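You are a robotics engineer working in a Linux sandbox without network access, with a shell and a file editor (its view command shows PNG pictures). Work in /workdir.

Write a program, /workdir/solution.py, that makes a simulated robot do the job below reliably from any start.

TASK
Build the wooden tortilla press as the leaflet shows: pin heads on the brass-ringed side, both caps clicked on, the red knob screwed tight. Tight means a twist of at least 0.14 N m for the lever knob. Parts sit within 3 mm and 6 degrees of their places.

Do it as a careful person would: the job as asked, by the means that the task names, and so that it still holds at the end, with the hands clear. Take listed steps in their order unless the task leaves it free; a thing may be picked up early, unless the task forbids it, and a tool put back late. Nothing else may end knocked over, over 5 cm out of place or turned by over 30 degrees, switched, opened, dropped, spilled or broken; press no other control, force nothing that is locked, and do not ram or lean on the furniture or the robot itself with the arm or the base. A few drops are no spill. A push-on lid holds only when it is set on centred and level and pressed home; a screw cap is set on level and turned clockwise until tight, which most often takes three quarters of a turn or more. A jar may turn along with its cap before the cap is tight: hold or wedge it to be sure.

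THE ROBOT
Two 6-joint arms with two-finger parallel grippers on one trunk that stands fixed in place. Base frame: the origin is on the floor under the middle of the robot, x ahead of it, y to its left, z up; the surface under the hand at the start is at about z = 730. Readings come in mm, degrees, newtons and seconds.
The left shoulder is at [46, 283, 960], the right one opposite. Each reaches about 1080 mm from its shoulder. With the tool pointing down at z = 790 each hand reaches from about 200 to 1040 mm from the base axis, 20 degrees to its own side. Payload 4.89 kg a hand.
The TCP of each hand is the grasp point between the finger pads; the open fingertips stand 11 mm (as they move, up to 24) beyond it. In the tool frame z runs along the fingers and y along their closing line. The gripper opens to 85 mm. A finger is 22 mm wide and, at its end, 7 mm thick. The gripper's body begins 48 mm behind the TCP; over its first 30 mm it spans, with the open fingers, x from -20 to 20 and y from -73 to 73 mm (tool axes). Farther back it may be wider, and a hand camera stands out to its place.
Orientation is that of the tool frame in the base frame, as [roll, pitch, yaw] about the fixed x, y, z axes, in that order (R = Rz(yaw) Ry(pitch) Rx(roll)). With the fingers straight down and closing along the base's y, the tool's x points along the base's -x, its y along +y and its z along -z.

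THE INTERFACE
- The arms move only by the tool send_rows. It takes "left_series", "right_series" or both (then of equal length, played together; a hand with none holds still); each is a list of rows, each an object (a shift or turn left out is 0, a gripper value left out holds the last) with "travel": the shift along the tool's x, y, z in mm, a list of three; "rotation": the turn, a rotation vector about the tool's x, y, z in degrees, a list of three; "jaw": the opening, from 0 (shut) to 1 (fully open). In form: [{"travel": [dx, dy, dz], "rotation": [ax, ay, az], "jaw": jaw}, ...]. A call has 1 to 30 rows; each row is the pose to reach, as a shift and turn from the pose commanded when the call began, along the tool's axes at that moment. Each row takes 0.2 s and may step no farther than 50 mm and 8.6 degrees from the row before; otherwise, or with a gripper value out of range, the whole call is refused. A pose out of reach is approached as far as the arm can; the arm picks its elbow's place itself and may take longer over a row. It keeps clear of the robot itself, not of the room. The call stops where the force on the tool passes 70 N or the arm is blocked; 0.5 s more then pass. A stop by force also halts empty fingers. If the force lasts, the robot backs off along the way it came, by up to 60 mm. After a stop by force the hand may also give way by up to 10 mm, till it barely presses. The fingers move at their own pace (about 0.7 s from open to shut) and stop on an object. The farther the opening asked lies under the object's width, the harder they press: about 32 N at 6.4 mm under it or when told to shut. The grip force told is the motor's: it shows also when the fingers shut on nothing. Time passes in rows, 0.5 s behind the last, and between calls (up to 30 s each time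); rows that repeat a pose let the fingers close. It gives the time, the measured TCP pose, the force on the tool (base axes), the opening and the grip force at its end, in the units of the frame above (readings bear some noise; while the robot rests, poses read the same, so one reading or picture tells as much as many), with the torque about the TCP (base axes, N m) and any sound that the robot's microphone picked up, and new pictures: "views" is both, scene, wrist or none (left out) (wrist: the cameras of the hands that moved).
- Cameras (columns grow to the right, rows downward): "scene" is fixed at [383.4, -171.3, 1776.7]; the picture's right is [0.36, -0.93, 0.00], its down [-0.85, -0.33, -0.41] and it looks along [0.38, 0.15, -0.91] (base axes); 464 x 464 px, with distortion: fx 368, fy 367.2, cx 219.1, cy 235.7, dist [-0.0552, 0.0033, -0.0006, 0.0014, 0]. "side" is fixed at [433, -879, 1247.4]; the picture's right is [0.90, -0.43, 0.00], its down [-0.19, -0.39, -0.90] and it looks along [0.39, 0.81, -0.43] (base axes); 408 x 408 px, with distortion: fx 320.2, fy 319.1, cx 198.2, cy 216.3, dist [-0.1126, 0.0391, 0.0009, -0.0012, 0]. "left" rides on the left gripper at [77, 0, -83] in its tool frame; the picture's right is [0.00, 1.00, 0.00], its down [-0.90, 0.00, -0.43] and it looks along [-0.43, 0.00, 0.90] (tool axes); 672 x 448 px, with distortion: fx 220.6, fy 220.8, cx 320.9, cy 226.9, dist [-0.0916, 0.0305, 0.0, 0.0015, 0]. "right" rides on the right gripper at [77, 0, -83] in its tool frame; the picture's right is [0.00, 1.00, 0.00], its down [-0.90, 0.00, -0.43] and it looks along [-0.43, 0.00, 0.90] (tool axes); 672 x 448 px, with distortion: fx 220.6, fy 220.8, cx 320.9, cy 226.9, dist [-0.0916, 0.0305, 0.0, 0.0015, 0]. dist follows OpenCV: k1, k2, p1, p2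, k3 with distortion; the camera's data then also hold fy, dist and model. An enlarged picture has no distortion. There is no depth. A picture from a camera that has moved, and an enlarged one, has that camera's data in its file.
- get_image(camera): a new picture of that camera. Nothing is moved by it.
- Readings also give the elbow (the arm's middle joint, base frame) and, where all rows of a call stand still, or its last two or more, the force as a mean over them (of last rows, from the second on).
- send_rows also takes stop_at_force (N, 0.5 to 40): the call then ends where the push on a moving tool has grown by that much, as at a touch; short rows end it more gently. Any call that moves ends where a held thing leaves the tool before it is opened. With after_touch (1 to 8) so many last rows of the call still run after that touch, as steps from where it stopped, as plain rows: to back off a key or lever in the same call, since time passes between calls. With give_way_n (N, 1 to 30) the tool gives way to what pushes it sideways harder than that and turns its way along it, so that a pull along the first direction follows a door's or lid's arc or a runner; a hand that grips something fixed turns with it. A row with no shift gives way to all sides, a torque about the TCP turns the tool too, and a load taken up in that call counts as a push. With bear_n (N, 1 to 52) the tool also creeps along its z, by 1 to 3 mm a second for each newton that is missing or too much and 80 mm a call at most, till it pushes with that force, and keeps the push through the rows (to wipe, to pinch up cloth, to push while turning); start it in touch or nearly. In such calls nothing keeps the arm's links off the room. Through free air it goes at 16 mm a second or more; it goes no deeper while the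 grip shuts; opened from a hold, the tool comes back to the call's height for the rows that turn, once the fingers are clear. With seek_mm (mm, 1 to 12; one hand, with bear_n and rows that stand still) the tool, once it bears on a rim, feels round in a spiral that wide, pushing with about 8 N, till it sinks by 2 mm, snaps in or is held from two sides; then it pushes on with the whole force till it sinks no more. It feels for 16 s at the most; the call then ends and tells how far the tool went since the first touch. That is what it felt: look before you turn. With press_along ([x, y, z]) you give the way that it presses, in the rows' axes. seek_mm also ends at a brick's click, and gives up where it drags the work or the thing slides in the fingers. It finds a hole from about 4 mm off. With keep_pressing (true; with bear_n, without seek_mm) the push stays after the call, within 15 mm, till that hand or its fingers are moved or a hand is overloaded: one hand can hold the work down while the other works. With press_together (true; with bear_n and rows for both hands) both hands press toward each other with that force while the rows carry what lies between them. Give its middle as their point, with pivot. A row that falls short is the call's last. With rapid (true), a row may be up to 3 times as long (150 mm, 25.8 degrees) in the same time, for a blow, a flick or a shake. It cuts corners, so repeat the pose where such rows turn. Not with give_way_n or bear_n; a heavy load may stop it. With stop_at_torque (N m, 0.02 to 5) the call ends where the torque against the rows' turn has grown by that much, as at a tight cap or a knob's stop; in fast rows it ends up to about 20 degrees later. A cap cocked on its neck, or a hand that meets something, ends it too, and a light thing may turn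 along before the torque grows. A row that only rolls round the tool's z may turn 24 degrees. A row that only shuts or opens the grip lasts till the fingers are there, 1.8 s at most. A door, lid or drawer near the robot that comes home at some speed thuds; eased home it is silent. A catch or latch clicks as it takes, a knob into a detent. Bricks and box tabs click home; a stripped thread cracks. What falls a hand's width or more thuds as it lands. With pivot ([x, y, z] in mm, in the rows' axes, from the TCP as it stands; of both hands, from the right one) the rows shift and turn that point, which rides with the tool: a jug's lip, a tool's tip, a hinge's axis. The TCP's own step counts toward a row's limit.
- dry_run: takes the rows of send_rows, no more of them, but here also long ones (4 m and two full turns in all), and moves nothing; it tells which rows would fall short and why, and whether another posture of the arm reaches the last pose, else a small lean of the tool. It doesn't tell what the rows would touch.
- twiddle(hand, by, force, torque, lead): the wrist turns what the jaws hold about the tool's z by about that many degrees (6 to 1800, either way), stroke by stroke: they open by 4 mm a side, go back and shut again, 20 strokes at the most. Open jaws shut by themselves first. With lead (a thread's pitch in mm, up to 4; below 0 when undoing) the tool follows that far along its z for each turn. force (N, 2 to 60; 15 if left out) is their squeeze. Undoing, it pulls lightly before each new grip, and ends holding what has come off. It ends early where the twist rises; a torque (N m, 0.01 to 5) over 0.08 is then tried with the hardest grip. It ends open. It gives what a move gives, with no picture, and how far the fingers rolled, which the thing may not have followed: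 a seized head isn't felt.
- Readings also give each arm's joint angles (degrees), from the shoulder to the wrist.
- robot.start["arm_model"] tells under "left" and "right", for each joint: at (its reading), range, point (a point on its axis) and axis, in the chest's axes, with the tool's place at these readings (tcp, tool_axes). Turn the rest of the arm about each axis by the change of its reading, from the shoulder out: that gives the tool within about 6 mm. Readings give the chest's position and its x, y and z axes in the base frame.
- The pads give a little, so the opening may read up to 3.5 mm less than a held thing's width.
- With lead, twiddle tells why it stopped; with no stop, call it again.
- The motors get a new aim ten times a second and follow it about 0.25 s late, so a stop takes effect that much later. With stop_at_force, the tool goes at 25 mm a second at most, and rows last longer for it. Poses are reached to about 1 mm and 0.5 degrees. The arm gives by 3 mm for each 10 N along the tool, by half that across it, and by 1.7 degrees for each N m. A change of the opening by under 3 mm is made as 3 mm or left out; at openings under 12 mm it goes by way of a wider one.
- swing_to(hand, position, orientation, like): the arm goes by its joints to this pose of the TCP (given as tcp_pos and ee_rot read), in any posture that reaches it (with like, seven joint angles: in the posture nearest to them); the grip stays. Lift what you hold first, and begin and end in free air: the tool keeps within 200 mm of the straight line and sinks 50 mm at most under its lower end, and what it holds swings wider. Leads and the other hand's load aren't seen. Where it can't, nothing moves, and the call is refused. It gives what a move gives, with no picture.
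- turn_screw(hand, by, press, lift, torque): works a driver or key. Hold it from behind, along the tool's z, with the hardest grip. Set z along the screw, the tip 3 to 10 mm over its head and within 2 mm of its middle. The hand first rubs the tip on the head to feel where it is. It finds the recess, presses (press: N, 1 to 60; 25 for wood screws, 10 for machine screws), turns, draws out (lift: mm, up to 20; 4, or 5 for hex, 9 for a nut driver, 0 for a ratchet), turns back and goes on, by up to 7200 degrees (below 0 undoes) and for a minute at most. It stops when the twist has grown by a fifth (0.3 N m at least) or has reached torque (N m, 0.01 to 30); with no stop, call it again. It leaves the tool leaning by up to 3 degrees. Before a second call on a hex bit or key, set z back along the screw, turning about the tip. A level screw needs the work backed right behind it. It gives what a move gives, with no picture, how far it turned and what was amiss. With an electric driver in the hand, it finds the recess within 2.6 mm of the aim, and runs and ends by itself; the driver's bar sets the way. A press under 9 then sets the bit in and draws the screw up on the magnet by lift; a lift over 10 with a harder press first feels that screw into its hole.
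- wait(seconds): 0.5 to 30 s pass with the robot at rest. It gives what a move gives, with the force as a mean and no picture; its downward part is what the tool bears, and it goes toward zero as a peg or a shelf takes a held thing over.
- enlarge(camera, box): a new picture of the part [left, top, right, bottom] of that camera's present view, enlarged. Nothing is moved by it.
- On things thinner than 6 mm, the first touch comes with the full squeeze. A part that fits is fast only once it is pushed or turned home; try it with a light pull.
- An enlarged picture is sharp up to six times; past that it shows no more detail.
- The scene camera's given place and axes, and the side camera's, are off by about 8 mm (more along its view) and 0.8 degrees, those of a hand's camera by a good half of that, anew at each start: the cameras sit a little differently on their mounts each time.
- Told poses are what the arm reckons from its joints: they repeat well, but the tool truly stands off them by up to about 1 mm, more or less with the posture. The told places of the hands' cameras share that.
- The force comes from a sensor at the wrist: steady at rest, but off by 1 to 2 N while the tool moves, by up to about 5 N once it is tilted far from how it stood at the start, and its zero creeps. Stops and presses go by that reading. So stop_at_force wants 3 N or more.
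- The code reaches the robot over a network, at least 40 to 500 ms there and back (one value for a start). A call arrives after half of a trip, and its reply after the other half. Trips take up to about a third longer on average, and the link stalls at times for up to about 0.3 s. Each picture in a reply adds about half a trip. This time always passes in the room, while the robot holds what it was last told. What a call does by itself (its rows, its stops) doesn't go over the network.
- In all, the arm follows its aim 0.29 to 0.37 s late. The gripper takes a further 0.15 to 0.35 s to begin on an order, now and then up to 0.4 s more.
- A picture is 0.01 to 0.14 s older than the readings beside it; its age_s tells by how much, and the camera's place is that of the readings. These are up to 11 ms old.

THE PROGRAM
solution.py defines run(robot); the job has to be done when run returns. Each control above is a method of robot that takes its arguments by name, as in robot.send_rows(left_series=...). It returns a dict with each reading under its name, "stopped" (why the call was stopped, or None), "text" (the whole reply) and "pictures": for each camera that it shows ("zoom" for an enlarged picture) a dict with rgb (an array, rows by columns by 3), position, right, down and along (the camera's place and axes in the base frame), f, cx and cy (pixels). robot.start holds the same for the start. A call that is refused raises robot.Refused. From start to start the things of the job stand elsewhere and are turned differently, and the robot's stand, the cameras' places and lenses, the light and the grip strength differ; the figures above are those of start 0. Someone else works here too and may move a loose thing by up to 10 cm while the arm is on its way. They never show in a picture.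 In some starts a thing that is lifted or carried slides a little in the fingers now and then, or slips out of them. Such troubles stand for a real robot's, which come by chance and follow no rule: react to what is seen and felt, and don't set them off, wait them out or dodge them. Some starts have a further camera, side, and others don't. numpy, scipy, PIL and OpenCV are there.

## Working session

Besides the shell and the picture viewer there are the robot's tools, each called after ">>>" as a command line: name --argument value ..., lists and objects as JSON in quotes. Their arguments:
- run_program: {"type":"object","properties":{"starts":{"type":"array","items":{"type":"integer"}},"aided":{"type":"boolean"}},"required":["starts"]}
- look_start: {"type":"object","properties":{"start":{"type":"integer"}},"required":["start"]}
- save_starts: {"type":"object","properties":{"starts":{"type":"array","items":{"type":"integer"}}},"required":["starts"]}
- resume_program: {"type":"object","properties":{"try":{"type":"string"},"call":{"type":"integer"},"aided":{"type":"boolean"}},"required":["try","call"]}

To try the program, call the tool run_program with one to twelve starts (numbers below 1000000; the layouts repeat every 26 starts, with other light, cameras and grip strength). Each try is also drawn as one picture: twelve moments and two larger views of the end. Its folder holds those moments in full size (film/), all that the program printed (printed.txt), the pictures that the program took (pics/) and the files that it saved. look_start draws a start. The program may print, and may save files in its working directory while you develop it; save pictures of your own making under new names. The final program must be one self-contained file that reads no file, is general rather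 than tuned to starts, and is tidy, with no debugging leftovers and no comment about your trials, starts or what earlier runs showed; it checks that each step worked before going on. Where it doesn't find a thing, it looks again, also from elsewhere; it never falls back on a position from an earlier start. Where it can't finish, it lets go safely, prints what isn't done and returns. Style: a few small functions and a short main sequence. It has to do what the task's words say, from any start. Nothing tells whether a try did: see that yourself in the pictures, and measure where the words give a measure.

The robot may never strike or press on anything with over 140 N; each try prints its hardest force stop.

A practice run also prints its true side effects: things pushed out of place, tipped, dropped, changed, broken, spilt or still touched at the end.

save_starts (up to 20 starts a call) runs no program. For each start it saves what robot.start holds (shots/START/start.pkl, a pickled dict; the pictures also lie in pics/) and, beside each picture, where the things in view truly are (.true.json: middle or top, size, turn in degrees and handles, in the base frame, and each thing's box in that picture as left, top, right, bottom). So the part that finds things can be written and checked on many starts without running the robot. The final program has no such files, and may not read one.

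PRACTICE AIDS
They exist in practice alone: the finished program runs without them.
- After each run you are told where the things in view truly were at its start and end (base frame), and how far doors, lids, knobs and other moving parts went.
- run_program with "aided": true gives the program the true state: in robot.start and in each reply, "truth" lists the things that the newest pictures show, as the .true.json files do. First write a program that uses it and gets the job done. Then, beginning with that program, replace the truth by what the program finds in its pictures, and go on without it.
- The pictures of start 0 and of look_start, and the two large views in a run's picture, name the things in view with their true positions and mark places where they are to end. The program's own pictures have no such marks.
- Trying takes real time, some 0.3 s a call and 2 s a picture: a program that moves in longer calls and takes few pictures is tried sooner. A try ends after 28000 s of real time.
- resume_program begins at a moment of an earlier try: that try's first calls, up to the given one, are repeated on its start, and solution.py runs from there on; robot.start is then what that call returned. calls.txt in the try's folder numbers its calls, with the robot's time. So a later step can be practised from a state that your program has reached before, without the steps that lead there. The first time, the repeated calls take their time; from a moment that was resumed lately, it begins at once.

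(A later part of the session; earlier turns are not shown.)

```bash
cd /workdir; wc -l src/*.py; cat build.sh; ls runs | tail -20
```

```text
   89 src/00_head.py
  121 src/10_shapes.py
   30 src/12_gripper.py
  168 src/15_parts.py
  134 src/20_vision.py
  153 src/30_arm.py
  268 src/40_plan.py
  189 src/42_measure.py
  209 src/45_find.py
  282 src/70_job.py
 1643 total
#!/bin/bash
# usage: build.sh [dev files...]
cd /workdir; python - "$@" <<'P'
import glob,sys
s='\n\n'.join(open(f).read().strip('\n')+'\n' for f in sorted(glob.glob('src/*.py')))
for f in sys.argv[1:]: s+='\n'+open(f).read()
open('solution.py','w').write(s); compile(s,'solution.py','exec'); print(s.count('\n'),'lines')
P
030_start5
030_start8
031_start1
031_start3
031_start5
031_start9
032_start13
032_start14
032_start15
032_start16
032_start17
032_start18
033_start19
033_start20
033_start21
033_start22
033_start41
033_start42
036_start21
036_start47
```

```bash
cd /workdir; cat src/00_head.py src/10_shapes.py src/12_gripper.py src/15_parts.py
```

```text
"""Assemble the wooden tortilla press in the leaflet's order.

The hand cameras are calibrated on the fingers, the parts are found by colour and measured by
fitting their edges, and every grasp and path is checked for reach and clearance.
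Units are mm, degrees and newtons; poses are 4 x 4 matrices, in a frame on the floor under the middle of
the table's near edge, with x away from the robot and z up.
"""
from collections import Counter, namedtuple
from contextlib import suppress
from functools import lru_cache
from itertools import product
from operator import itemgetter

import cv2
import numpy as np
from scipy.ndimage import gaussian_filter1d
from scipy.spatial import ConvexHull
from scipy.spatial.transform import Rotation

X, Y, Z = np.eye(3)
TABLE = 730.0
SIDES = {"left": 1, "right": -1}
first = itemgetter(0)


class Trouble(Exception):
    """A step did not go as planned."""


# ---------------------------------------------------------------- poses

def unit(v):
    return np.asarray(v, float) / np.linalg.norm(v)


def pose(position=(0, 0, 0), rotation=np.eye(3)):
    T = np.eye(4)
    T[:3, :3], T[:3, 3] = rotation, position
    return T


def turn(axis, degrees):
    return pose(rotation=Rotation.from_rotvec(unit(axis) * np.radians(degrees)).as_matrix())


def flat(x, y, yaw=0.0, z=TABLE):
    return pose((x, y, z)) @ turn(Z, yaw)


def levelled(T, z):
    return flat(*T[:2, 3], heading(T[:3, 0]), z)


def tool(azimuth, tilt=0.0, lean=0.0):
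    """The tool pointing down with its camera toward the azimuth; a tilt lifts the camera."""
    return turn(Z, azimuth) @ turn(X, 180 + lean) @ turn(Y, tilt)


def inv(T):
    return pose(-T[:3, :3].T @ T[:3, 3], T[:3, :3].T)


def at(T, points):
    return np.asarray(points, float) @ T[:3, :3].T + T[:3, 3]


def shifted(T, shift):
    return pose(T[:3, 3] + shift, T[:3, :3])


def nudge(v):
    """The pose of a shift and a rotation vector, six numbers."""
    return pose(v[:3], Rotation.from_rotvec(v[3:], degrees=True).as_matrix())


def twist(T):
    return np.r_[T[:3, 3], Rotation.from_matrix(T[:3, :3]).as_rotvec(degrees=True)]


def heading(v):
    return np.degrees(np.arctan2(v[1], v[0]))


def gap(A, B):
    """The distance and the angle between two poses."""
    v = twist(inv(A) @ B)
    return np.linalg.norm(v[:3]), np.linalg.norm(v[3:])


# ---------------------------------------------------------------- shapes

class Solid:
    """A convex body. An edge is its two ends and the normals of its two faces."""

    def __init__(self, points, rounding=0.0):
        points = np.array(points, float)
        hull = ConvexHull(points)
        normals = hull.equations[:, :3]
        self.corners, self.rounding = points[hull.vertices], rounding
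        self.planes = np.unique(hull.equations.round(6), axis=0)
        self.edges = np.array([[*points[np.delete(hull.simplices[i], k)], normals[i], normals[j]]
                               for i, others in enumerate(hull.neighbors) for k, j in enumerate(others)
                               if j > i and normals[i] @ normals[j] < 0.99999])
        self.centre = (points.min(0) + points.max(0)) / 2
        self.radius = np.linalg.norm(points - self.centre, axis=1).max()


def box(xs, ys, zs, rounding=0.0):
    return Solid(list(product(xs, ys, zs)), rounding)


def slab(xs, ys, zs, radii, rounding=0.0):
    """A box whose four edges along x have radii: bottom near, bottom far, top far, top near."""
    outline = []
    for k, r in enumerate(radii):
        y, z = ys[0] + r if k in (0, 3) else ys[1] - r, zs[0] + r if k < 2 else zs[1] - r
        outline += [(y + r * np.cos(a), z + r * np.sin(a))
                    for a in np.radians(180 + 90 * k + np.linspace(0, 90, 6 if r else 1))]
    return Solid([(x, y, z) for x in xs for y, z in outline], rounding)


def lathe(profile, centre=(0, 0, 0), sides=24):
    angles = np.arange(sides) * 2 * np.pi / sides
    return Solid(np.add([(r * np.cos(a), r * np.sin(a), z) for r, z in profile for a in angles], centre))


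def circle(centre, normal, radius):
    """The edges of a circle drawn on a face."""
    u = np.cross(normal, Y)
    angles = np.linspace(0, 2 * np.pi, 21)[:, None]
    rim = centre + radius * (np.cos(angles) * u + np.sin(angles) * np.cross(normal, u))
    return np.array([[a, b, normal, normal] for a, b in zip(rim, rim[1:])])


def seam(y, z):
    """The edge of a joint line across the top of a bar."""
    return np.array([[(-13, y, z), (13, y, z), Z, Z]])


def spread(counts):
    """For edges that get so many points each: every point's edge, and how far along it lies."""
    index = np.repeat(np.arange(len(counts)), counts)
    return index, (np.arange(len(index)) - np.repeat(np.cumsum(counts) - counts, counts) + 0.5) / counts[index]


class Shape:
    """Convex solids, with marks drawn on them."""

    def __init__(self, solids, marks=()):
        self.solids = solids
        self.edges = np.vstack([s.edges for s in solids] + list(marks))
        self.rounding = np.concatenate([np.full(len(s.edges), s.rounding) for s in solids]
                                       + [np.zeros(len(mark)) for mark in marks])
        self.bend = (self.edges[:, 2] * self.edges[:, 3]).sum(1)
        self.lengths = np.linalg.norm(self.edges[:, 1] - self.edges[:, 0], axis=1)
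        self.corners = np.vstack([s.corners for s in solids])
        self.centre = (self.corners.min(0) + self.corners.max(0)) / 2
        self.radius = np.linalg.norm(self.corners - self.centre, axis=1).max()
        index, along = spread((self.lengths // 9).astype(int))
        skin = np.vstack([self.corners, self.edges[index, 0]
                          + along[:, None] * (self.edges[index, 1] - self.edges[index, 0])])
        self.skin = skin[np.unique((skin / 3).round(), axis=0, return_index=True)[1]]

    def outline(self, eye, step):
        """Points on the contours, creases and marks that face the eye, their directions and weights."""
        a, b, n1, n2 = self.edges.transpose(1, 0, 2)
        ray = (eye - a) / np.linalg.norm(eye - a, axis=1)[:, None]
        f1, f2, drawn = (ray * n1).sum(1), (ray * n2).sum(1), self.bend > 0.99999
        contour = f1 * f2 < 0
        crease = ((self.bend < 0.6) | drawn) & (np.minimum(f1, f2) > 0.2)
        out = np.where(contour[:, None], n1 * abs(f2)[:, None] + n2 * abs(f1)[:, None], n1 + n2)
        inset = out / np.linalg.norm(out, axis=1)[:, None] - (n1 + n2) / (1 + self.bend)[:, None]
        counts = np.ceil(self.lengths / step).astype(int) * (contour | crease)
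        i, along = spread(counts)
        points = a[i] + (b - a)[i] * along[:, None] + inset[i] * self.rounding[i, None]
        weights = self.lengths[i] / counts[i] / step * np.where(contour | drawn, 1.0, 0.4)[i]
        lift = (n1 * 1.5 * drawn[:, None] - inset * self.rounding[:, None])[i]
        return points, (b - a)[i] / self.lengths[i, None], weights, points + lift

    def hides(self, eye, points):
        """Which points the shape hides from the eye."""
        rays = eye - points
        far = np.linalg.norm(rays, axis=1)
        rays, hidden = rays / far[:, None], np.zeros(len(points), bool)
        for solid in self.solids:
            near = ~hidden & (np.linalg.norm(np.cross(solid.centre - points, rays), axis=1) < solid.radius)
            if near.any():
                rate = rays[near] @ solid.planes[:, :3].T + 1e-9
                cross = -(points[near] @ solid.planes[:, :3].T + solid.planes[:, 3] + 0.05) / rate
                hidden[near] = (np.where(rate < 0, cross, 0.2).max(1).clip(0.2)
                                < np.minimum(np.where(rate > 0, cross, 1e9).min(1), far[near]))
        return hidden

    def distance(self, points, limit):
        """How near the nearest of the points is, up to the limit; below zero inside."""
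        for solid in self.solids:
            near = points[((points - solid.centre) ** 2).sum(1) < (solid.radius + max(limit, 0)) ** 2]
            if len(near):
                limit = min(limit, (near @ solid.planes[:, :3].T + solid.planes[:, 3]).max(1).min())
        return limit


def apart(a, A, b, B, limit):
    """The clearance between the shapes a and b at the poses A and B, up to the limit."""
    if np.linalg.norm(at(A, a.centre) - at(B, b.centre)) > a.radius + b.radius + limit:
        return limit
    T = inv(B) @ A
    return a.distance(at(inv(T), b.skin), b.distance(at(T, a.skin), limit))


def fingertip(opening):
    """How far the fingertips stand beyond the TCP."""
    return np.sqrt(57.15 ** 2 - (opening / 2 - 4.9) ** 2) - 32.0


@lru_cache(None)
def pad(side, opening):
    tip, arc = fingertip(opening), np.radians(np.linspace(0, 90, 5))
    outline = [(6.2 + 4.8 * np.cos(a), tip - 4.8 + 4.8 * np.sin(a)) for a in arc] + [(11, tip - 37.3)]
    return Solid([(s * x, side * (opening / 2 + y), z) for s in (-1, 1) for x, z in outline for y in (0.2, 6.7)])


@lru_cache(None)
def gripper(opening):
    """The palm, the fingers and their links in the tool frame."""
    tip, half = fingertip(opening), opening / 2
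    knuckle = np.interp(opening, (0, 85), (62, 70)), np.interp(opening, (0, 85), (-58, -84))
    solids = [Solid([(x, s * y, z) for x in (-20, 20) for s in (-1, 1) for y, z in ((21, -47), (41, -75), (41, -100))])]
    for s in (-1, 1):
        links = [(19.5, half + 1, tip - 39), (19.5, half + 8, tip - 34), (14, half + 29, tip - 36),
                 (14, half + 33, tip - 44), (14, *knuckle), (14, knuckle[0] - 8, knuckle[1] - 9), (19.5, 6, -75)]
        solids += [pad(s, opening), box((-7.5, 7.5), (s * (half + 6), s * (half + 13.5)), (tip - 38, tip - 2)),
                   Solid([(k * x, s * y, z) for x, y, z in links for k in (-1, 1)])]
    return Shape(solids)


WRIST = Shape([lathe([(41, -100), (41, -290)], sides=12), box((-58, -20), (-18, 18), (-120, -80)),
               Solid([(x, y, z) for x, z in ((35, -127), (97, -104), (86, -75), (60, -87)) for y in (-18, 18)])])
HOUSING = Shape([lathe([(45, -58), (45, 134)], sides=12)])
TUBE = Shape([lathe([(35, -62), (62, -30), (62, 330)], sides=12)])
# ---------------------------------------------------------------- the parts
# A part's x runs along the hinge pins, away from the brass; it goes to its seat along its -z.

LOW, TALL = (105, 63), (-105, 103)
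SPARE, LET_GO = 16, 7
ROUGH = 5.0


class Kind:
    """A shape, the grips on it, the turns that leave it as it is, and the ways it rests on the table."""

    def __init__(self, shape, grips, spins, rests):
        self.shape, self.grips, self.spins, self.rests = shape, grips, spins, rests

    def lying(self, rest, step):
        """A rest turned on the table in steps, as far as that makes a difference."""
        round_one = len(self.spins) > 2 and abs(rest[2, 2]) > 0.99
        return [flat(0, 0, yaw) @ rest for yaw in range(0, 360, 360 if round_one else step)]


class Grip:
    """A pose of the tool on a part, with the pads' ends over a point and down to its height.
    A grip that costs ROUGH or more only serves to shift the part."""

    def __init__(self, orientation, width, point, cost):
        T = orientation @ pose((0, 0, 11 - fingertip(width)))
        low = min(at(T, pad(s, w).corners)[:, 2].min() for s in (-1, 1) for w in (width, width + SPARE))
        self.pose, self.width, self.cost = shifted(T, np.subtract(point, low * Z)), width, cost


def bar_grips(width, places, floor, azimuths=(90, -90), extra=0.0):
    return [Grip(tool(azimuth, tilt, lean), width, (0, y, floor),
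                 extra + abs(tilt) / 20 + (ROUGH + abs(lean) / 5 if lean or y != places[0] else 0))
            for y in places for azimuth in azimuths
            for tilt, lean in [(t, 0) for t in (0, 15, -15, 30, -30, 45)] + [(0, k) for k in (12, -12, 24, -24)]]


def round_grips(width, floor, choices):
    """Grips on a round part, each by its tilt, its distance from the axis and its cost."""
    return [Grip(tool(0, tilt), width, (-np.sign(tilt) * aside, 0, floor), cost) for tilt, aside, cost in choices]


def rough_grips(rest, width, point, azimuths, tilts=(0, 20)):
    """Grips on a fallen part, given as it lies in a rest."""
    grips = [Grip(tool(azimuth, tilt), width, point, ROUGH) for azimuth in azimuths for tilt in tilts]
    for grip in grips:
        grip.pose = inv(rest) @ grip.pose
    return grips


def tipped(degrees, height, aside=0.0):
    return pose((aside, 0, height)) @ turn(Y, degrees)


def bores(half, y, z):
    return [circle((s * (half - 1.1), y, z), s * X, 4.6) for s in (-1, 1)]


def spins(count):
    return [turn(Z, 360 * k / count) for k in range(count)]


UPRIGHT = np.eye(4)
BASE = Kind(
    Shape([box((-80, 80), (-125, 125), (0, 28), 2.8), box((-15.8, 15.8), (-125, -119), (28, 89))]
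          + [slab((s * 15.8, s * 31.6), ys, (28, top), (0, 0, 16, 16), 0.8)
             for s in (-1, 1) for ys, top in (((-125, -85), 121), ((81.3, 125), 81))],
          [c for y, z in (LOW, TALL) for c in bores(31.6, y, z) + [circle((-32.2, y, z), -X, 14)]]),
    [Grip(tool(azimuth, tilt), 63, (0, y, z - 8), abs(tilt) / 20)
     for y, z in (LOW, TALL) for azimuth in (90, -90) for tilt in (0, 20, -20)],
    spins(1), [UPRIGHT])
LID = Kind(
    Shape([box((-80, 80), (-80, 80), (0, 22), 2.8), slab((-15.1, 15.1), (-70, 118), (22, 48.2), (0, 12, 12, 0), 1.5)]
          + [lathe([(4, 48), (4, 57.7), (3, 58.7)], (0, y, 0), 12) for y in (20, -20)],
          [*bores(15.1, 105, 35), seam(90, 48)]),
    bar_grips(30, (5, -50, 60), 25), spins(1), [UPRIGHT])
BLOCK = Kind(
    Shape([box((-15, 15), (-36, 36), (0, 14.1), 1.1)], [circle((0, y, 13), Z, 4.4) for y in (-20, 20)]),
    bar_grips(30, (0,), 2, (90,)) + bar_grips(69, (0,), 2, (0,), ROUGH)
    + rough_grips(tipped(90, 15), 14, (7, 0, 10), (90, -90)), spins(2), [UPRIGHT, tipped(90, 15)])
STUD = Shape([lathe([(3, 26), (3, 37), (2, 38)], (0, 132, 0), 12)])
ROLLED = [(tipped(90, 15.1, -13.15), 26, 22), (tipped(-90, 15.1, 13.15), 26, 22), (tipped(180, 26.3), 30, 20)]
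LEVER = Kind(
    Shape([slab((-15.1, 15.1), (-118.2, 150), (0, 26.3), (7, 0, 0, 7), 1.4), *STUD.solids],
          [*bores(15.1, -105, 13.2), seam(-90.5, 26)]),
    bar_grips(30, (-24, 16, 50), 3)
    + [grip for rest, width, floor in ROLLED for grip in rough_grips(rest, width, (0, 16, floor), (90, -90))],
    spins(1), [UPRIGHT, *map(first, ROLLED)])
PIN = Kind(
    Shape([lathe([(9, 0), (9, 15), (8, 16)]), lathe([(2.5, -75), (4, -73.5), (4, 0)], sides=16)]),
    round_grips(18, 1.5, [(60, 6, 0), (68, 5.5, 1), (80, 4.5, ROUGH), (105, 5, ROUGH), (-75, 5, ROUGH),
                          (-60, 6, ROUGH)])
    + round_grips(8, -30, [(86, 5.5, 2 * ROUGH), (-86, 5.5, 2 * ROUGH)]),
    spins(24), [tipped(86.1, 9)])
CAP = Kind(
    Shape([lathe([(9, 0), (9, 15), (7, 17)])], [circle((0, 0, 0), -Z, 4.4)]),
    round_grips(18, 2, [(45, 0, 0), (38, 0, 1), (60, 6, 3), (0, 0, ROUGH), (25, 0, ROUGH), (-25, 0, ROUGH)])
    + rough_grips(tipped(90, 9), 18, (8, 0, 2), (0, 180)) + rough_grips(tipped(90, 9), 17, (8.5, 0, 2), (90, -90))
    + rough_grips(tipped(180, 17), 18, (-6, 0, 2), (0,), (45, 52)),
    spins(24), [UPRIGHT, tipped(90, 9), tipped(180, 17)])
KNOB = Kind(
    Shape([lathe([(10.2, 0), (10.2, 9.5)]), lathe([(10.2, 9.5), (17, 13), (17, 26), (14.3, 28.6), (8, 30.7)])]),
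    round_grips(34, 12, [(0, 0, 0), (20, 0, ROUGH), (40, 0, ROUGH), (50, 0, ROUGH), (-25, 0, ROUGH)])
    + rough_grips(tipped(94, 18), 34, (19, 0, 6), (0, 180))
    + rough_grips(tipped(180, 30.7), 34, (0, 0, 4), (0,), (40, 50)),
    spins(24), [UPRIGHT, tipped(94, 18), tipped(180, 30.7)])


class Body:
    """Something whose pose is estimated."""

    def __init__(self, shape, where):
        self.shape, self.pose = shape, where


class Part:
    """A part of the press. Its seat is a pose on its host, and its last run to it begins so far above.
    It rides with its carrier: a hand, its host, or nothing. It is lost when it is not where it should be."""

    def __init__(self, name, kind, host=None, seat=None, run=0.0):
        self.name, self.kind, self.shape, self.host, self.seat, self.run = name, kind, kind.shape, host, seat, run
        self.carrier, self.offset, self.lost = None, None, False

    @property
    def pose(self):
        if self.carrier is None:
            return self.offset
        return None if self.carrier.pose is None else self.carrier.pose @ self.offset

    @pose.setter
    def pose(self, T):
        self.offset = T if self.carrier is None else inv(self.carrier.pose) @ T

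    def ride(self, carrier):
        self.carrier, self.pose = carrier, self.pose

    def lose(self, why):
        self.lost = True
        raise Trouble(f"the {self.name} {why}")

    def rides_on(self, part):
        return self.carrier is part or isinstance(self.carrier, Part) and self.carrier.rides_on(part)

    @property
    def big(self):
        return self.shape.radius > 100

    @property
    def loose(self):
        return self.carrier is None and self.host is not None

    @property
    def home(self):
        """Where the part belongs, with its host as it stands or as it will."""
        return (self.host.home if self.host.loose else self.host.pose) @ self.seat


def kit():
    """The parts in the leaflet's order."""
    base = Part("base", BASE)
    lid = Part("lid", LID, base, pose((0, 0, 28)), 105)
    block = Part("block", BLOCK, lid, pose((0, 0, 48)), 25)
    lever = Part("lever", LEVER, base, pose((0, 0, 90)), 45)
    knob = Part("knob", KNOB, lever, pose((0, 132, 26)), 30)
    low, tall = ([Part(f"{name} pin", PIN, base, pose((-32.2, *hinge)) @ turn(Y, -90), 95),
                  Part(f"{name} cap", CAP, base, pose((32, *hinge)) @ turn(Y, 90), 22)]
                 for name, hinge in (("lid", LOW), ("lever", TALL)))
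    return [base, lid, *low, block, lever, *tall, knob]
```

```bash
cd /workdir; cat src/20_vision.py src/30_arm.py
```

```text
# ---------------------------------------------------------------- pictures

CAMERA = pose((77, 0, -83)) @ turn(Y, -25.5) @ turn(Z, 90)
PICTURE = np.array([672, 448])
TRIALS = np.random.default_rng(0).uniform(-2, 2, (5000, 6))

Probe = namedtuple("Probe", "points slopes weights scale offsets strength places")


def lens(points, picture):
    """The pixels of points given in a camera's axes."""
    x, y = (points[:, :2] / points[:, 2:].clip(1)).T
    k1, k2, p1, p2, _ = picture.get("dist", [0] * 5)
    r2 = np.minimum(x * x + y * y, 9)
    k = 1 + k1 * r2 + k2 * r2 * r2
    return np.c_[(x * k + 2 * p1 * x * y + p2 * (r2 + 2 * x * x)) * picture["f"] + picture["cx"],
                 (y * k + p1 * (r2 + 2 * y * y) + 2 * p2 * x * y) * picture.get("fy", picture["f"]) + picture["cy"]]


def told_pose(picture):
    axes = np.c_[picture["right"], picture["down"], picture["along"]]
    return pose(picture["position"], Rotation.from_matrix(axes).as_matrix())


def sample(image, pixels, border=cv2.BORDER_REPLICATE):
    return cv2.remap(image, pixels.astype(np.float32), None, cv2.INTER_LINEAR, borderMode=border)


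class View:
    """A picture of a hand camera, with the tool's pose and the gripper that is in the way."""

    def __init__(self, picture, hand):
        self.picture, self.mount = picture, hand.mount
        self.tool = hand.stand @ told_pose(picture) @ inv(CAMERA)
        self.gripper = Body(gripper(round(hand.opening)), self.tool)
        self.logs = np.log(cv2.GaussianBlur(picture["rgb"].astype(np.float32), (0, 0), 0.7) + 20)
        light = self.logs.mean(2, keepdims=True)
        self.contrast = 2 * (self.logs - light) + 0.7 * light

    @property
    def camera(self):
        return self.tool @ self.mount.pose

    def pixels(self, points):
        return lens(at(inv(self.camera), points), self.picture)

    def shows(self, points, bodies):
        """Which points are in the picture and hidden by none of the bodies."""
        pixels, eye = self.pixels(points), self.camera[:3, 3]
        seen = ((pixels > 3) & (pixels < PICTURE - 4)).all(1)
        for body in bodies:
            back = inv(body.pose)
            seen[seen] = ~body.shape.hides(at(back, eye), at(back, points[seen]))
        return seen

    def edges(self, pixels, normals, reach):
        """Along each normal: the steps taken, the strength of an edge at each (0 to 1) and its exact place."""
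        step = 0.5 if reach < 10 else 1.0
        offsets = step * np.arange(-(reach // step) - 4, reach // step + 5)
        across = pixels[:, None] + offsets[:, None] * normals[:, None]
        aside = (normals[:, ::-1] * (2, -2))[:, None]
        profile = sum(sample(self.contrast, across + k * aside) for k in (-1, 0, 1)) / 3
        slope = np.linalg.norm(gaussian_filter1d(profile, 1, axis=1, order=1), axis=2) / step
        before, here, after = slope[:, :-2], slope[:, 1:-1], slope[:, 2:]
        fraction = (before - after) / np.minimum(2 * (before - 2 * here + after), -1e-9)
        return (offsets[1:-1], (here > before) * (here >= after) * here / (here + 0.05),
                offsets[1:-1] + step * fraction.clip(-1, 1))

    def probe(self, body, others, reach):
        """The edges within reach (mm) of points on a body's outline; None where it is out of sight.
        The slopes tell how a shift of a point moves it toward them; the scale is in pixels per mm."""
        eye = at(inv(body.pose), self.camera[:3, 3])
        scale = self.picture["f"] / max(np.linalg.norm(body.shape.centre - eye), 0.8 * body.shape.radius)
        points, ways, weights, lifted = body.shape.outline(eye, 6 / scale)
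        seen = self.shows(at(body.pose, lifted), [body, *others])
        if seen.sum() < 4:
            return None
        points, ways = at(body.pose, points[seen]), ways[seen] @ body.pose[:3, :3].T
        pixels = self.pixels(points)
        slopes = np.stack([self.pixels(points + 0.1 * axis) - pixels for axis in (X, Y, Z)], 2) / 0.1
        tangents = (slopes @ ways[..., None])[..., 0]
        lengths = np.linalg.norm(tangents, axis=1) + 1e-9
        normals = tangents[:, ::-1] * (1, -1) / lengths[:, None]
        offsets, strength, places = self.edges(pixels, normals, max(2.5, reach * scale))
        return Probe(points, (normals[:, None] @ slopes)[:, 0] / scale, weights[seen] * np.minimum(1, lengths / scale),
                     scale, offsets / scale, strength, places / scale)


def probes(sights, mover, frame, reach):
    """The probe of each sight, and how a nudge of the mover in the frame shifts its points."""
    for view, body, others in sights:
        probe = view.probe(body, others, reach)
        if probe:
            sign, axes = (-1, view.tool @ frame) if mover is view.mount else (1, frame)
            local = probe.slopes @ axes[:3, :3]
            yield probe, sign * np.c_[local, np.radians(np.cross(at(inv(axes), probe.points), local))]


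def scan(sights, mover, frame, tolerances):
    """The trial nudge that puts most of the outline near edges; a small one is preferred."""
    trials, scores = TRIALS * tolerances, -0.5 * (TRIALS ** 2).sum(1)
    for probe, rows in probes(sights, mover, frame, 2 + 1.5 * abs(trials).max()):
        step = probe.offsets[1] - probe.offsets[0]
        slack = np.hypot(0.06 * abs(trials).max(), 1 / probe.scale) / step
        near = np.max([np.roll(probe.strength, k, 1) * np.exp(-0.5 * (k / slack) ** 2)
                       for k in range(-int(2 * slack), int(2 * slack) + 1)], 0)
        index = ((trials @ rows.T - probe.offsets[0]) / step).round().astype(int).clip(0, len(probe.offsets) - 1)
        scores += near[np.arange(len(rows)), index] @ probe.weights
    return trials[scores.argmax()]


def adjust(sights, mover, frame, tolerances):
    """Fit the pose of a body, or of a camera's mount, to the edges in pictures.

    A sight is a view, a body and the bodies that may hide it. The tolerances are three shifts and
    three turns in the frame. Gives the share of the outline that lies on edges in the end,
    or a half where none of it is in sight.
    """
    start, prior = mover.pose, np.array(tolerances, float) ** -2
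    change, support = scan(sights, mover, frame, tolerances), 0.0
    for reach in (1.5, 1.2, 1, 0.7, 0.5, 0.5):
        mover.pose = frame @ nudge(change) @ inv(frame) @ start
        normal, push, hits, total = np.diag(prior), -prior * change, 0.5, 1.0
        for probe, rows in probes(sights, mover, frame, 2.5 * reach):
            width = max(reach, 1 / probe.scale)
            best = np.arange(len(rows)), (probe.strength * np.exp(-(probe.offsets / width) ** 2 / 4)).argmax(1)
            misses, strength = probe.places[best], probe.strength[best]
            trust = probe.weights * strength / (1 + (misses / 0.6 / width) ** 2) / (0.12 + (1.2 / probe.scale) ** 2)
            normal, push = normal + rows.T @ (rows * trust[:, None]), push + rows.T @ (trust * misses)
            hits += probe.weights @ ((strength > 0.25) & (abs(misses) < 0.25 + 0.9 / probe.scale))
            total += probe.weights.sum()
        change, support = change + np.linalg.solve(normal, push), hits / total
    mover.pose = frame @ nudge(change) @ inv(frame) @ start
    return support
# ---------------------------------------------------------------- arms

SHOULDER = np.array([60.0, 420.0, 960.0])
UPPER_ARM, FOREARM, OFFSET, WRIST_LINK, TOOL_LENGTH = 425.0, 392.0, 134.0, 100.0, 242.0


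def cross(a, b):
    return np.array([a[1] * b[2] - a[2] * b[1], a[2] * b[0] - a[0] * b[2], a[0] * b[1] - a[1] * b[0]])


class Arm:
    """The kinematics of an arm; its stand is the pose of the robot's base frame."""

    def __init__(self, side):
        self.side, self.stand = side, np.eye(4)
        self.mirror = np.diag([1.0, SIDES[side], 1.0, 1.0])

    @property
    def shoulder(self):
        return at(self.stand @ self.mirror, SHOULDER)

    def joints(self, T):
        """The six joint angles that put the tool at a pose, or None."""
        T = self.mirror @ inv(self.stand) @ T
        x, z = T[:3, 0], T[:3, 2]
        wrist = T[:3, 3] - TOOL_LENGTH * z - SHOULDER
        swing = np.arctan2(wrist[1], wrist[0]) + np.arcsin(min(1, OFFSET / np.hypot(*wrist[:2])))
        ahead = np.array([np.cos(swing), np.sin(swing), 0])
        across = cross(Z, ahead)
        link = unit(cross(z, across) + 1e-9)
        out, up = (wrist - WRIST_LINK * link) @ ahead, wrist[2] - WRIST_LINK * link[2]
        cosine = (out ** 2 + up ** 2 - UPPER_ARM ** 2 - FOREARM ** 2) / (2 * UPPER_ARM * FOREARM)
        if abs(cosine) > 1:
            return None
        elbow = np.arccos(cosine)
        shoulder = np.arctan2(out, up) - np.arctan2(FOREARM * np.sin(elbow), UPPER_ARM + FOREARM * cosine)
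        return np.degrees([swing, shoulder, elbow, np.arctan2(link @ ahead, link[2]), np.arcsin(z @ across),
                           np.arctan2(cross(link, x) @ z, -link @ x)])

    def links(self, angles):
        """The poses of the forearm, of the wrist's two housings and of the tool at these joint angles."""
        swing, shoulder, elbow, pitch, bend, roll = np.radians(angles)
        ahead = np.array([np.cos(swing), np.sin(swing), 0])
        across = cross(Z, ahead)
        upper, fore, link = (np.sin(a) * ahead + np.cos(a) * Z for a in (shoulder, shoulder + elbow, pitch))
        axis = np.sin(bend) * across + np.cos(bend) * cross(across, link)
        end = SHOULDER + UPPER_ARM * upper + FOREARM * fore
        knee, rolled = end - OFFSET * across, np.sin(roll) * cross(axis, link) - np.cos(roll) * link
        frames = [(end, across, -fore), (end, fore, -across), (knee, across, link),
                  (knee + WRIST_LINK * link + TOOL_LENGTH * axis, rolled, axis)]
        return [self.stand @ self.mirror @ pose(point, np.array([x, cross(z, x), z]).T) @ self.mirror
                for point, x, z in frames]

    def shapes(self, T, opening):
        """The posed shapes of the gripper and, where the pose is in reach, of the arm behind it."""
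        angles = self.joints(T)
        arm = [] if angles is None else zip((TUBE, HOUSING, HOUSING), self.links(angles))
        return [(gripper(round(opening)), T), (WRIST, T), *arm]

    def strain(self, T):
        """How awkward a pose is for the arm; infinite where it is out of reach."""
        angles = self.joints(T) if T[2, 2] < -0.49 else None
        if angles is None or not 18 < angles[2] < 155 or abs(angles[5]) > 168:
            return np.inf
        elbow, roll = angles[2], abs(angles[5])
        excess = (48 - elbow) / 15, (30 - elbow) / 4, (elbow - 130) / 8, (roll - 120) / 30, abs(T[2, 1]) / 0.3
        return sum(max(0, amount) ** 2 for amount in excess)

    def within_reach(self, T):
        """The pose, drawn toward the shoulder as far as it takes to keep the elbow bent."""
        way = 5 * unit((self.shoulder - T[:3, 3]) * (1, 1, 0))
        for _ in range(60):
            angles = self.joints(T)
            if angles is not None and angles[2] > 14:
                break
            T = shifted(T, way)
        return T


def line(A, B, step=25.0):
    """Poses along the straight way from A to B."""
    distance, angle = gap(A, B)
    count = int(max(distance / step, angle / 5)) + 1
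    return [A @ nudge(twist(inv(A) @ B) * k / count) for k in range(1, count + 1)]


class Hand(Arm):
    """An arm with its gripper and camera, the part that it holds and the plan by which it took that part."""

    def __init__(self, robot, side):
        super().__init__(side)
        self.robot, self.mount = robot, Body(None, CAMERA)
        self.part = self.plan = None
        self.read(robot.start)

    def read(self, reply, aim=None):
        """Take in a reply. The pose aimed at is kept where it was reached, as it bears no noise."""
        turned = Rotation.from_euler("xyz", reply[f"{self.side}_ee_rot"], degrees=True)
        told = self.stand @ pose(reply[f"{self.side}_tcp_pos"], turned.as_matrix())
        self.pose = told if aim is None or reply["stopped"] or max(gap(told, aim)) > 2 else aim
        self.opening = float(np.clip(reply[f"{self.side}_grip_width"], 0, 85))
        return reply

    def leave(self, carrier=None):
        """Hand the held part over to another carrier, or to none."""
        part, self.part = self.part, None
        part.ride(carrier)
        return part

    def rows(self, path, opening=None):
        jaw = {} if opening is None else {"jaw": min(1.0, opening / 85)}
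        steps = [twist(inv(self.pose) @ T) for T in path]
        return {f"{self.side}_series": [{"travel": v[:3].tolist(), "rotation": v[3:].tolist(), **jaw} for v in steps]}

    def follow(self, path, opening=None, **options):
        """Go through the poses. Tells whether a touch that was asked for ended the way."""
        for i in range(0, len(path), 30):
            aim = path[:i + 30][-1]
            reply = self.read(self.robot.send_rows(**self.rows(path[i:i + 30], opening), **options), aim)
            if self.part and (self.opening < 3 or "left the tool" in reply["text"]):
                self.leave().lose("slipped out of the fingers")
            if reply["stopped"] and "stop_at_force" in options:
                return True
            if reply["stopped"] or gap(self.pose, aim)[0] > 20:
                raise Trouble(f"the {self.side} hand was held up on its way")
        return False

    def move(self, goal, step=25.0, **options):
        return self.follow(line(self.pose, goal, step), **options)

    def bring(self, goal, step=25.0, **options):
        """Move the held part straight to a pose."""
        return self.move(goal @ inv(self.part.offset), step, **options)

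    def roll(self, angle, **options):
        """Turn about the tool's axis until the last joint stands at an angle, clockwise being positive."""
        needed = angle + SIDES[self.side] * self.joints(self.pose)[5]
        self.follow([self.pose @ turn(Z, a) for a in np.linspace(0, needed, 18)[1:]], **options)

    def jaws(self, opening):
        self.follow([self.pose] * 3, opening)

    def look(self, points, widest=0.7):
        """A picture taken at rest, enlarged to what holds the points."""
        pixels = lens(at(inv(self.pose @ self.mount.pose), points), self.robot.start["pictures"][self.side])
        low, high = pixels.min(0).clip(0, PICTURE), pixels.max(0).clip(0, PICTURE)
        half = PICTURE / 2 * np.clip(1.15 * ((high - low) / PICTURE).max(), 1 / 6, widest)
        middle = np.clip((low + high) / 2, half, PICTURE - half)
        frame = np.r_[middle - half, middle + half].round().astype(int).tolist()
        self.robot.wait(seconds=0.5)
        view = View(self.robot.enlarge(camera=self.side, box=frame)["pictures"]["zoom"], self)
        self.pose = view.tool
        return view
```

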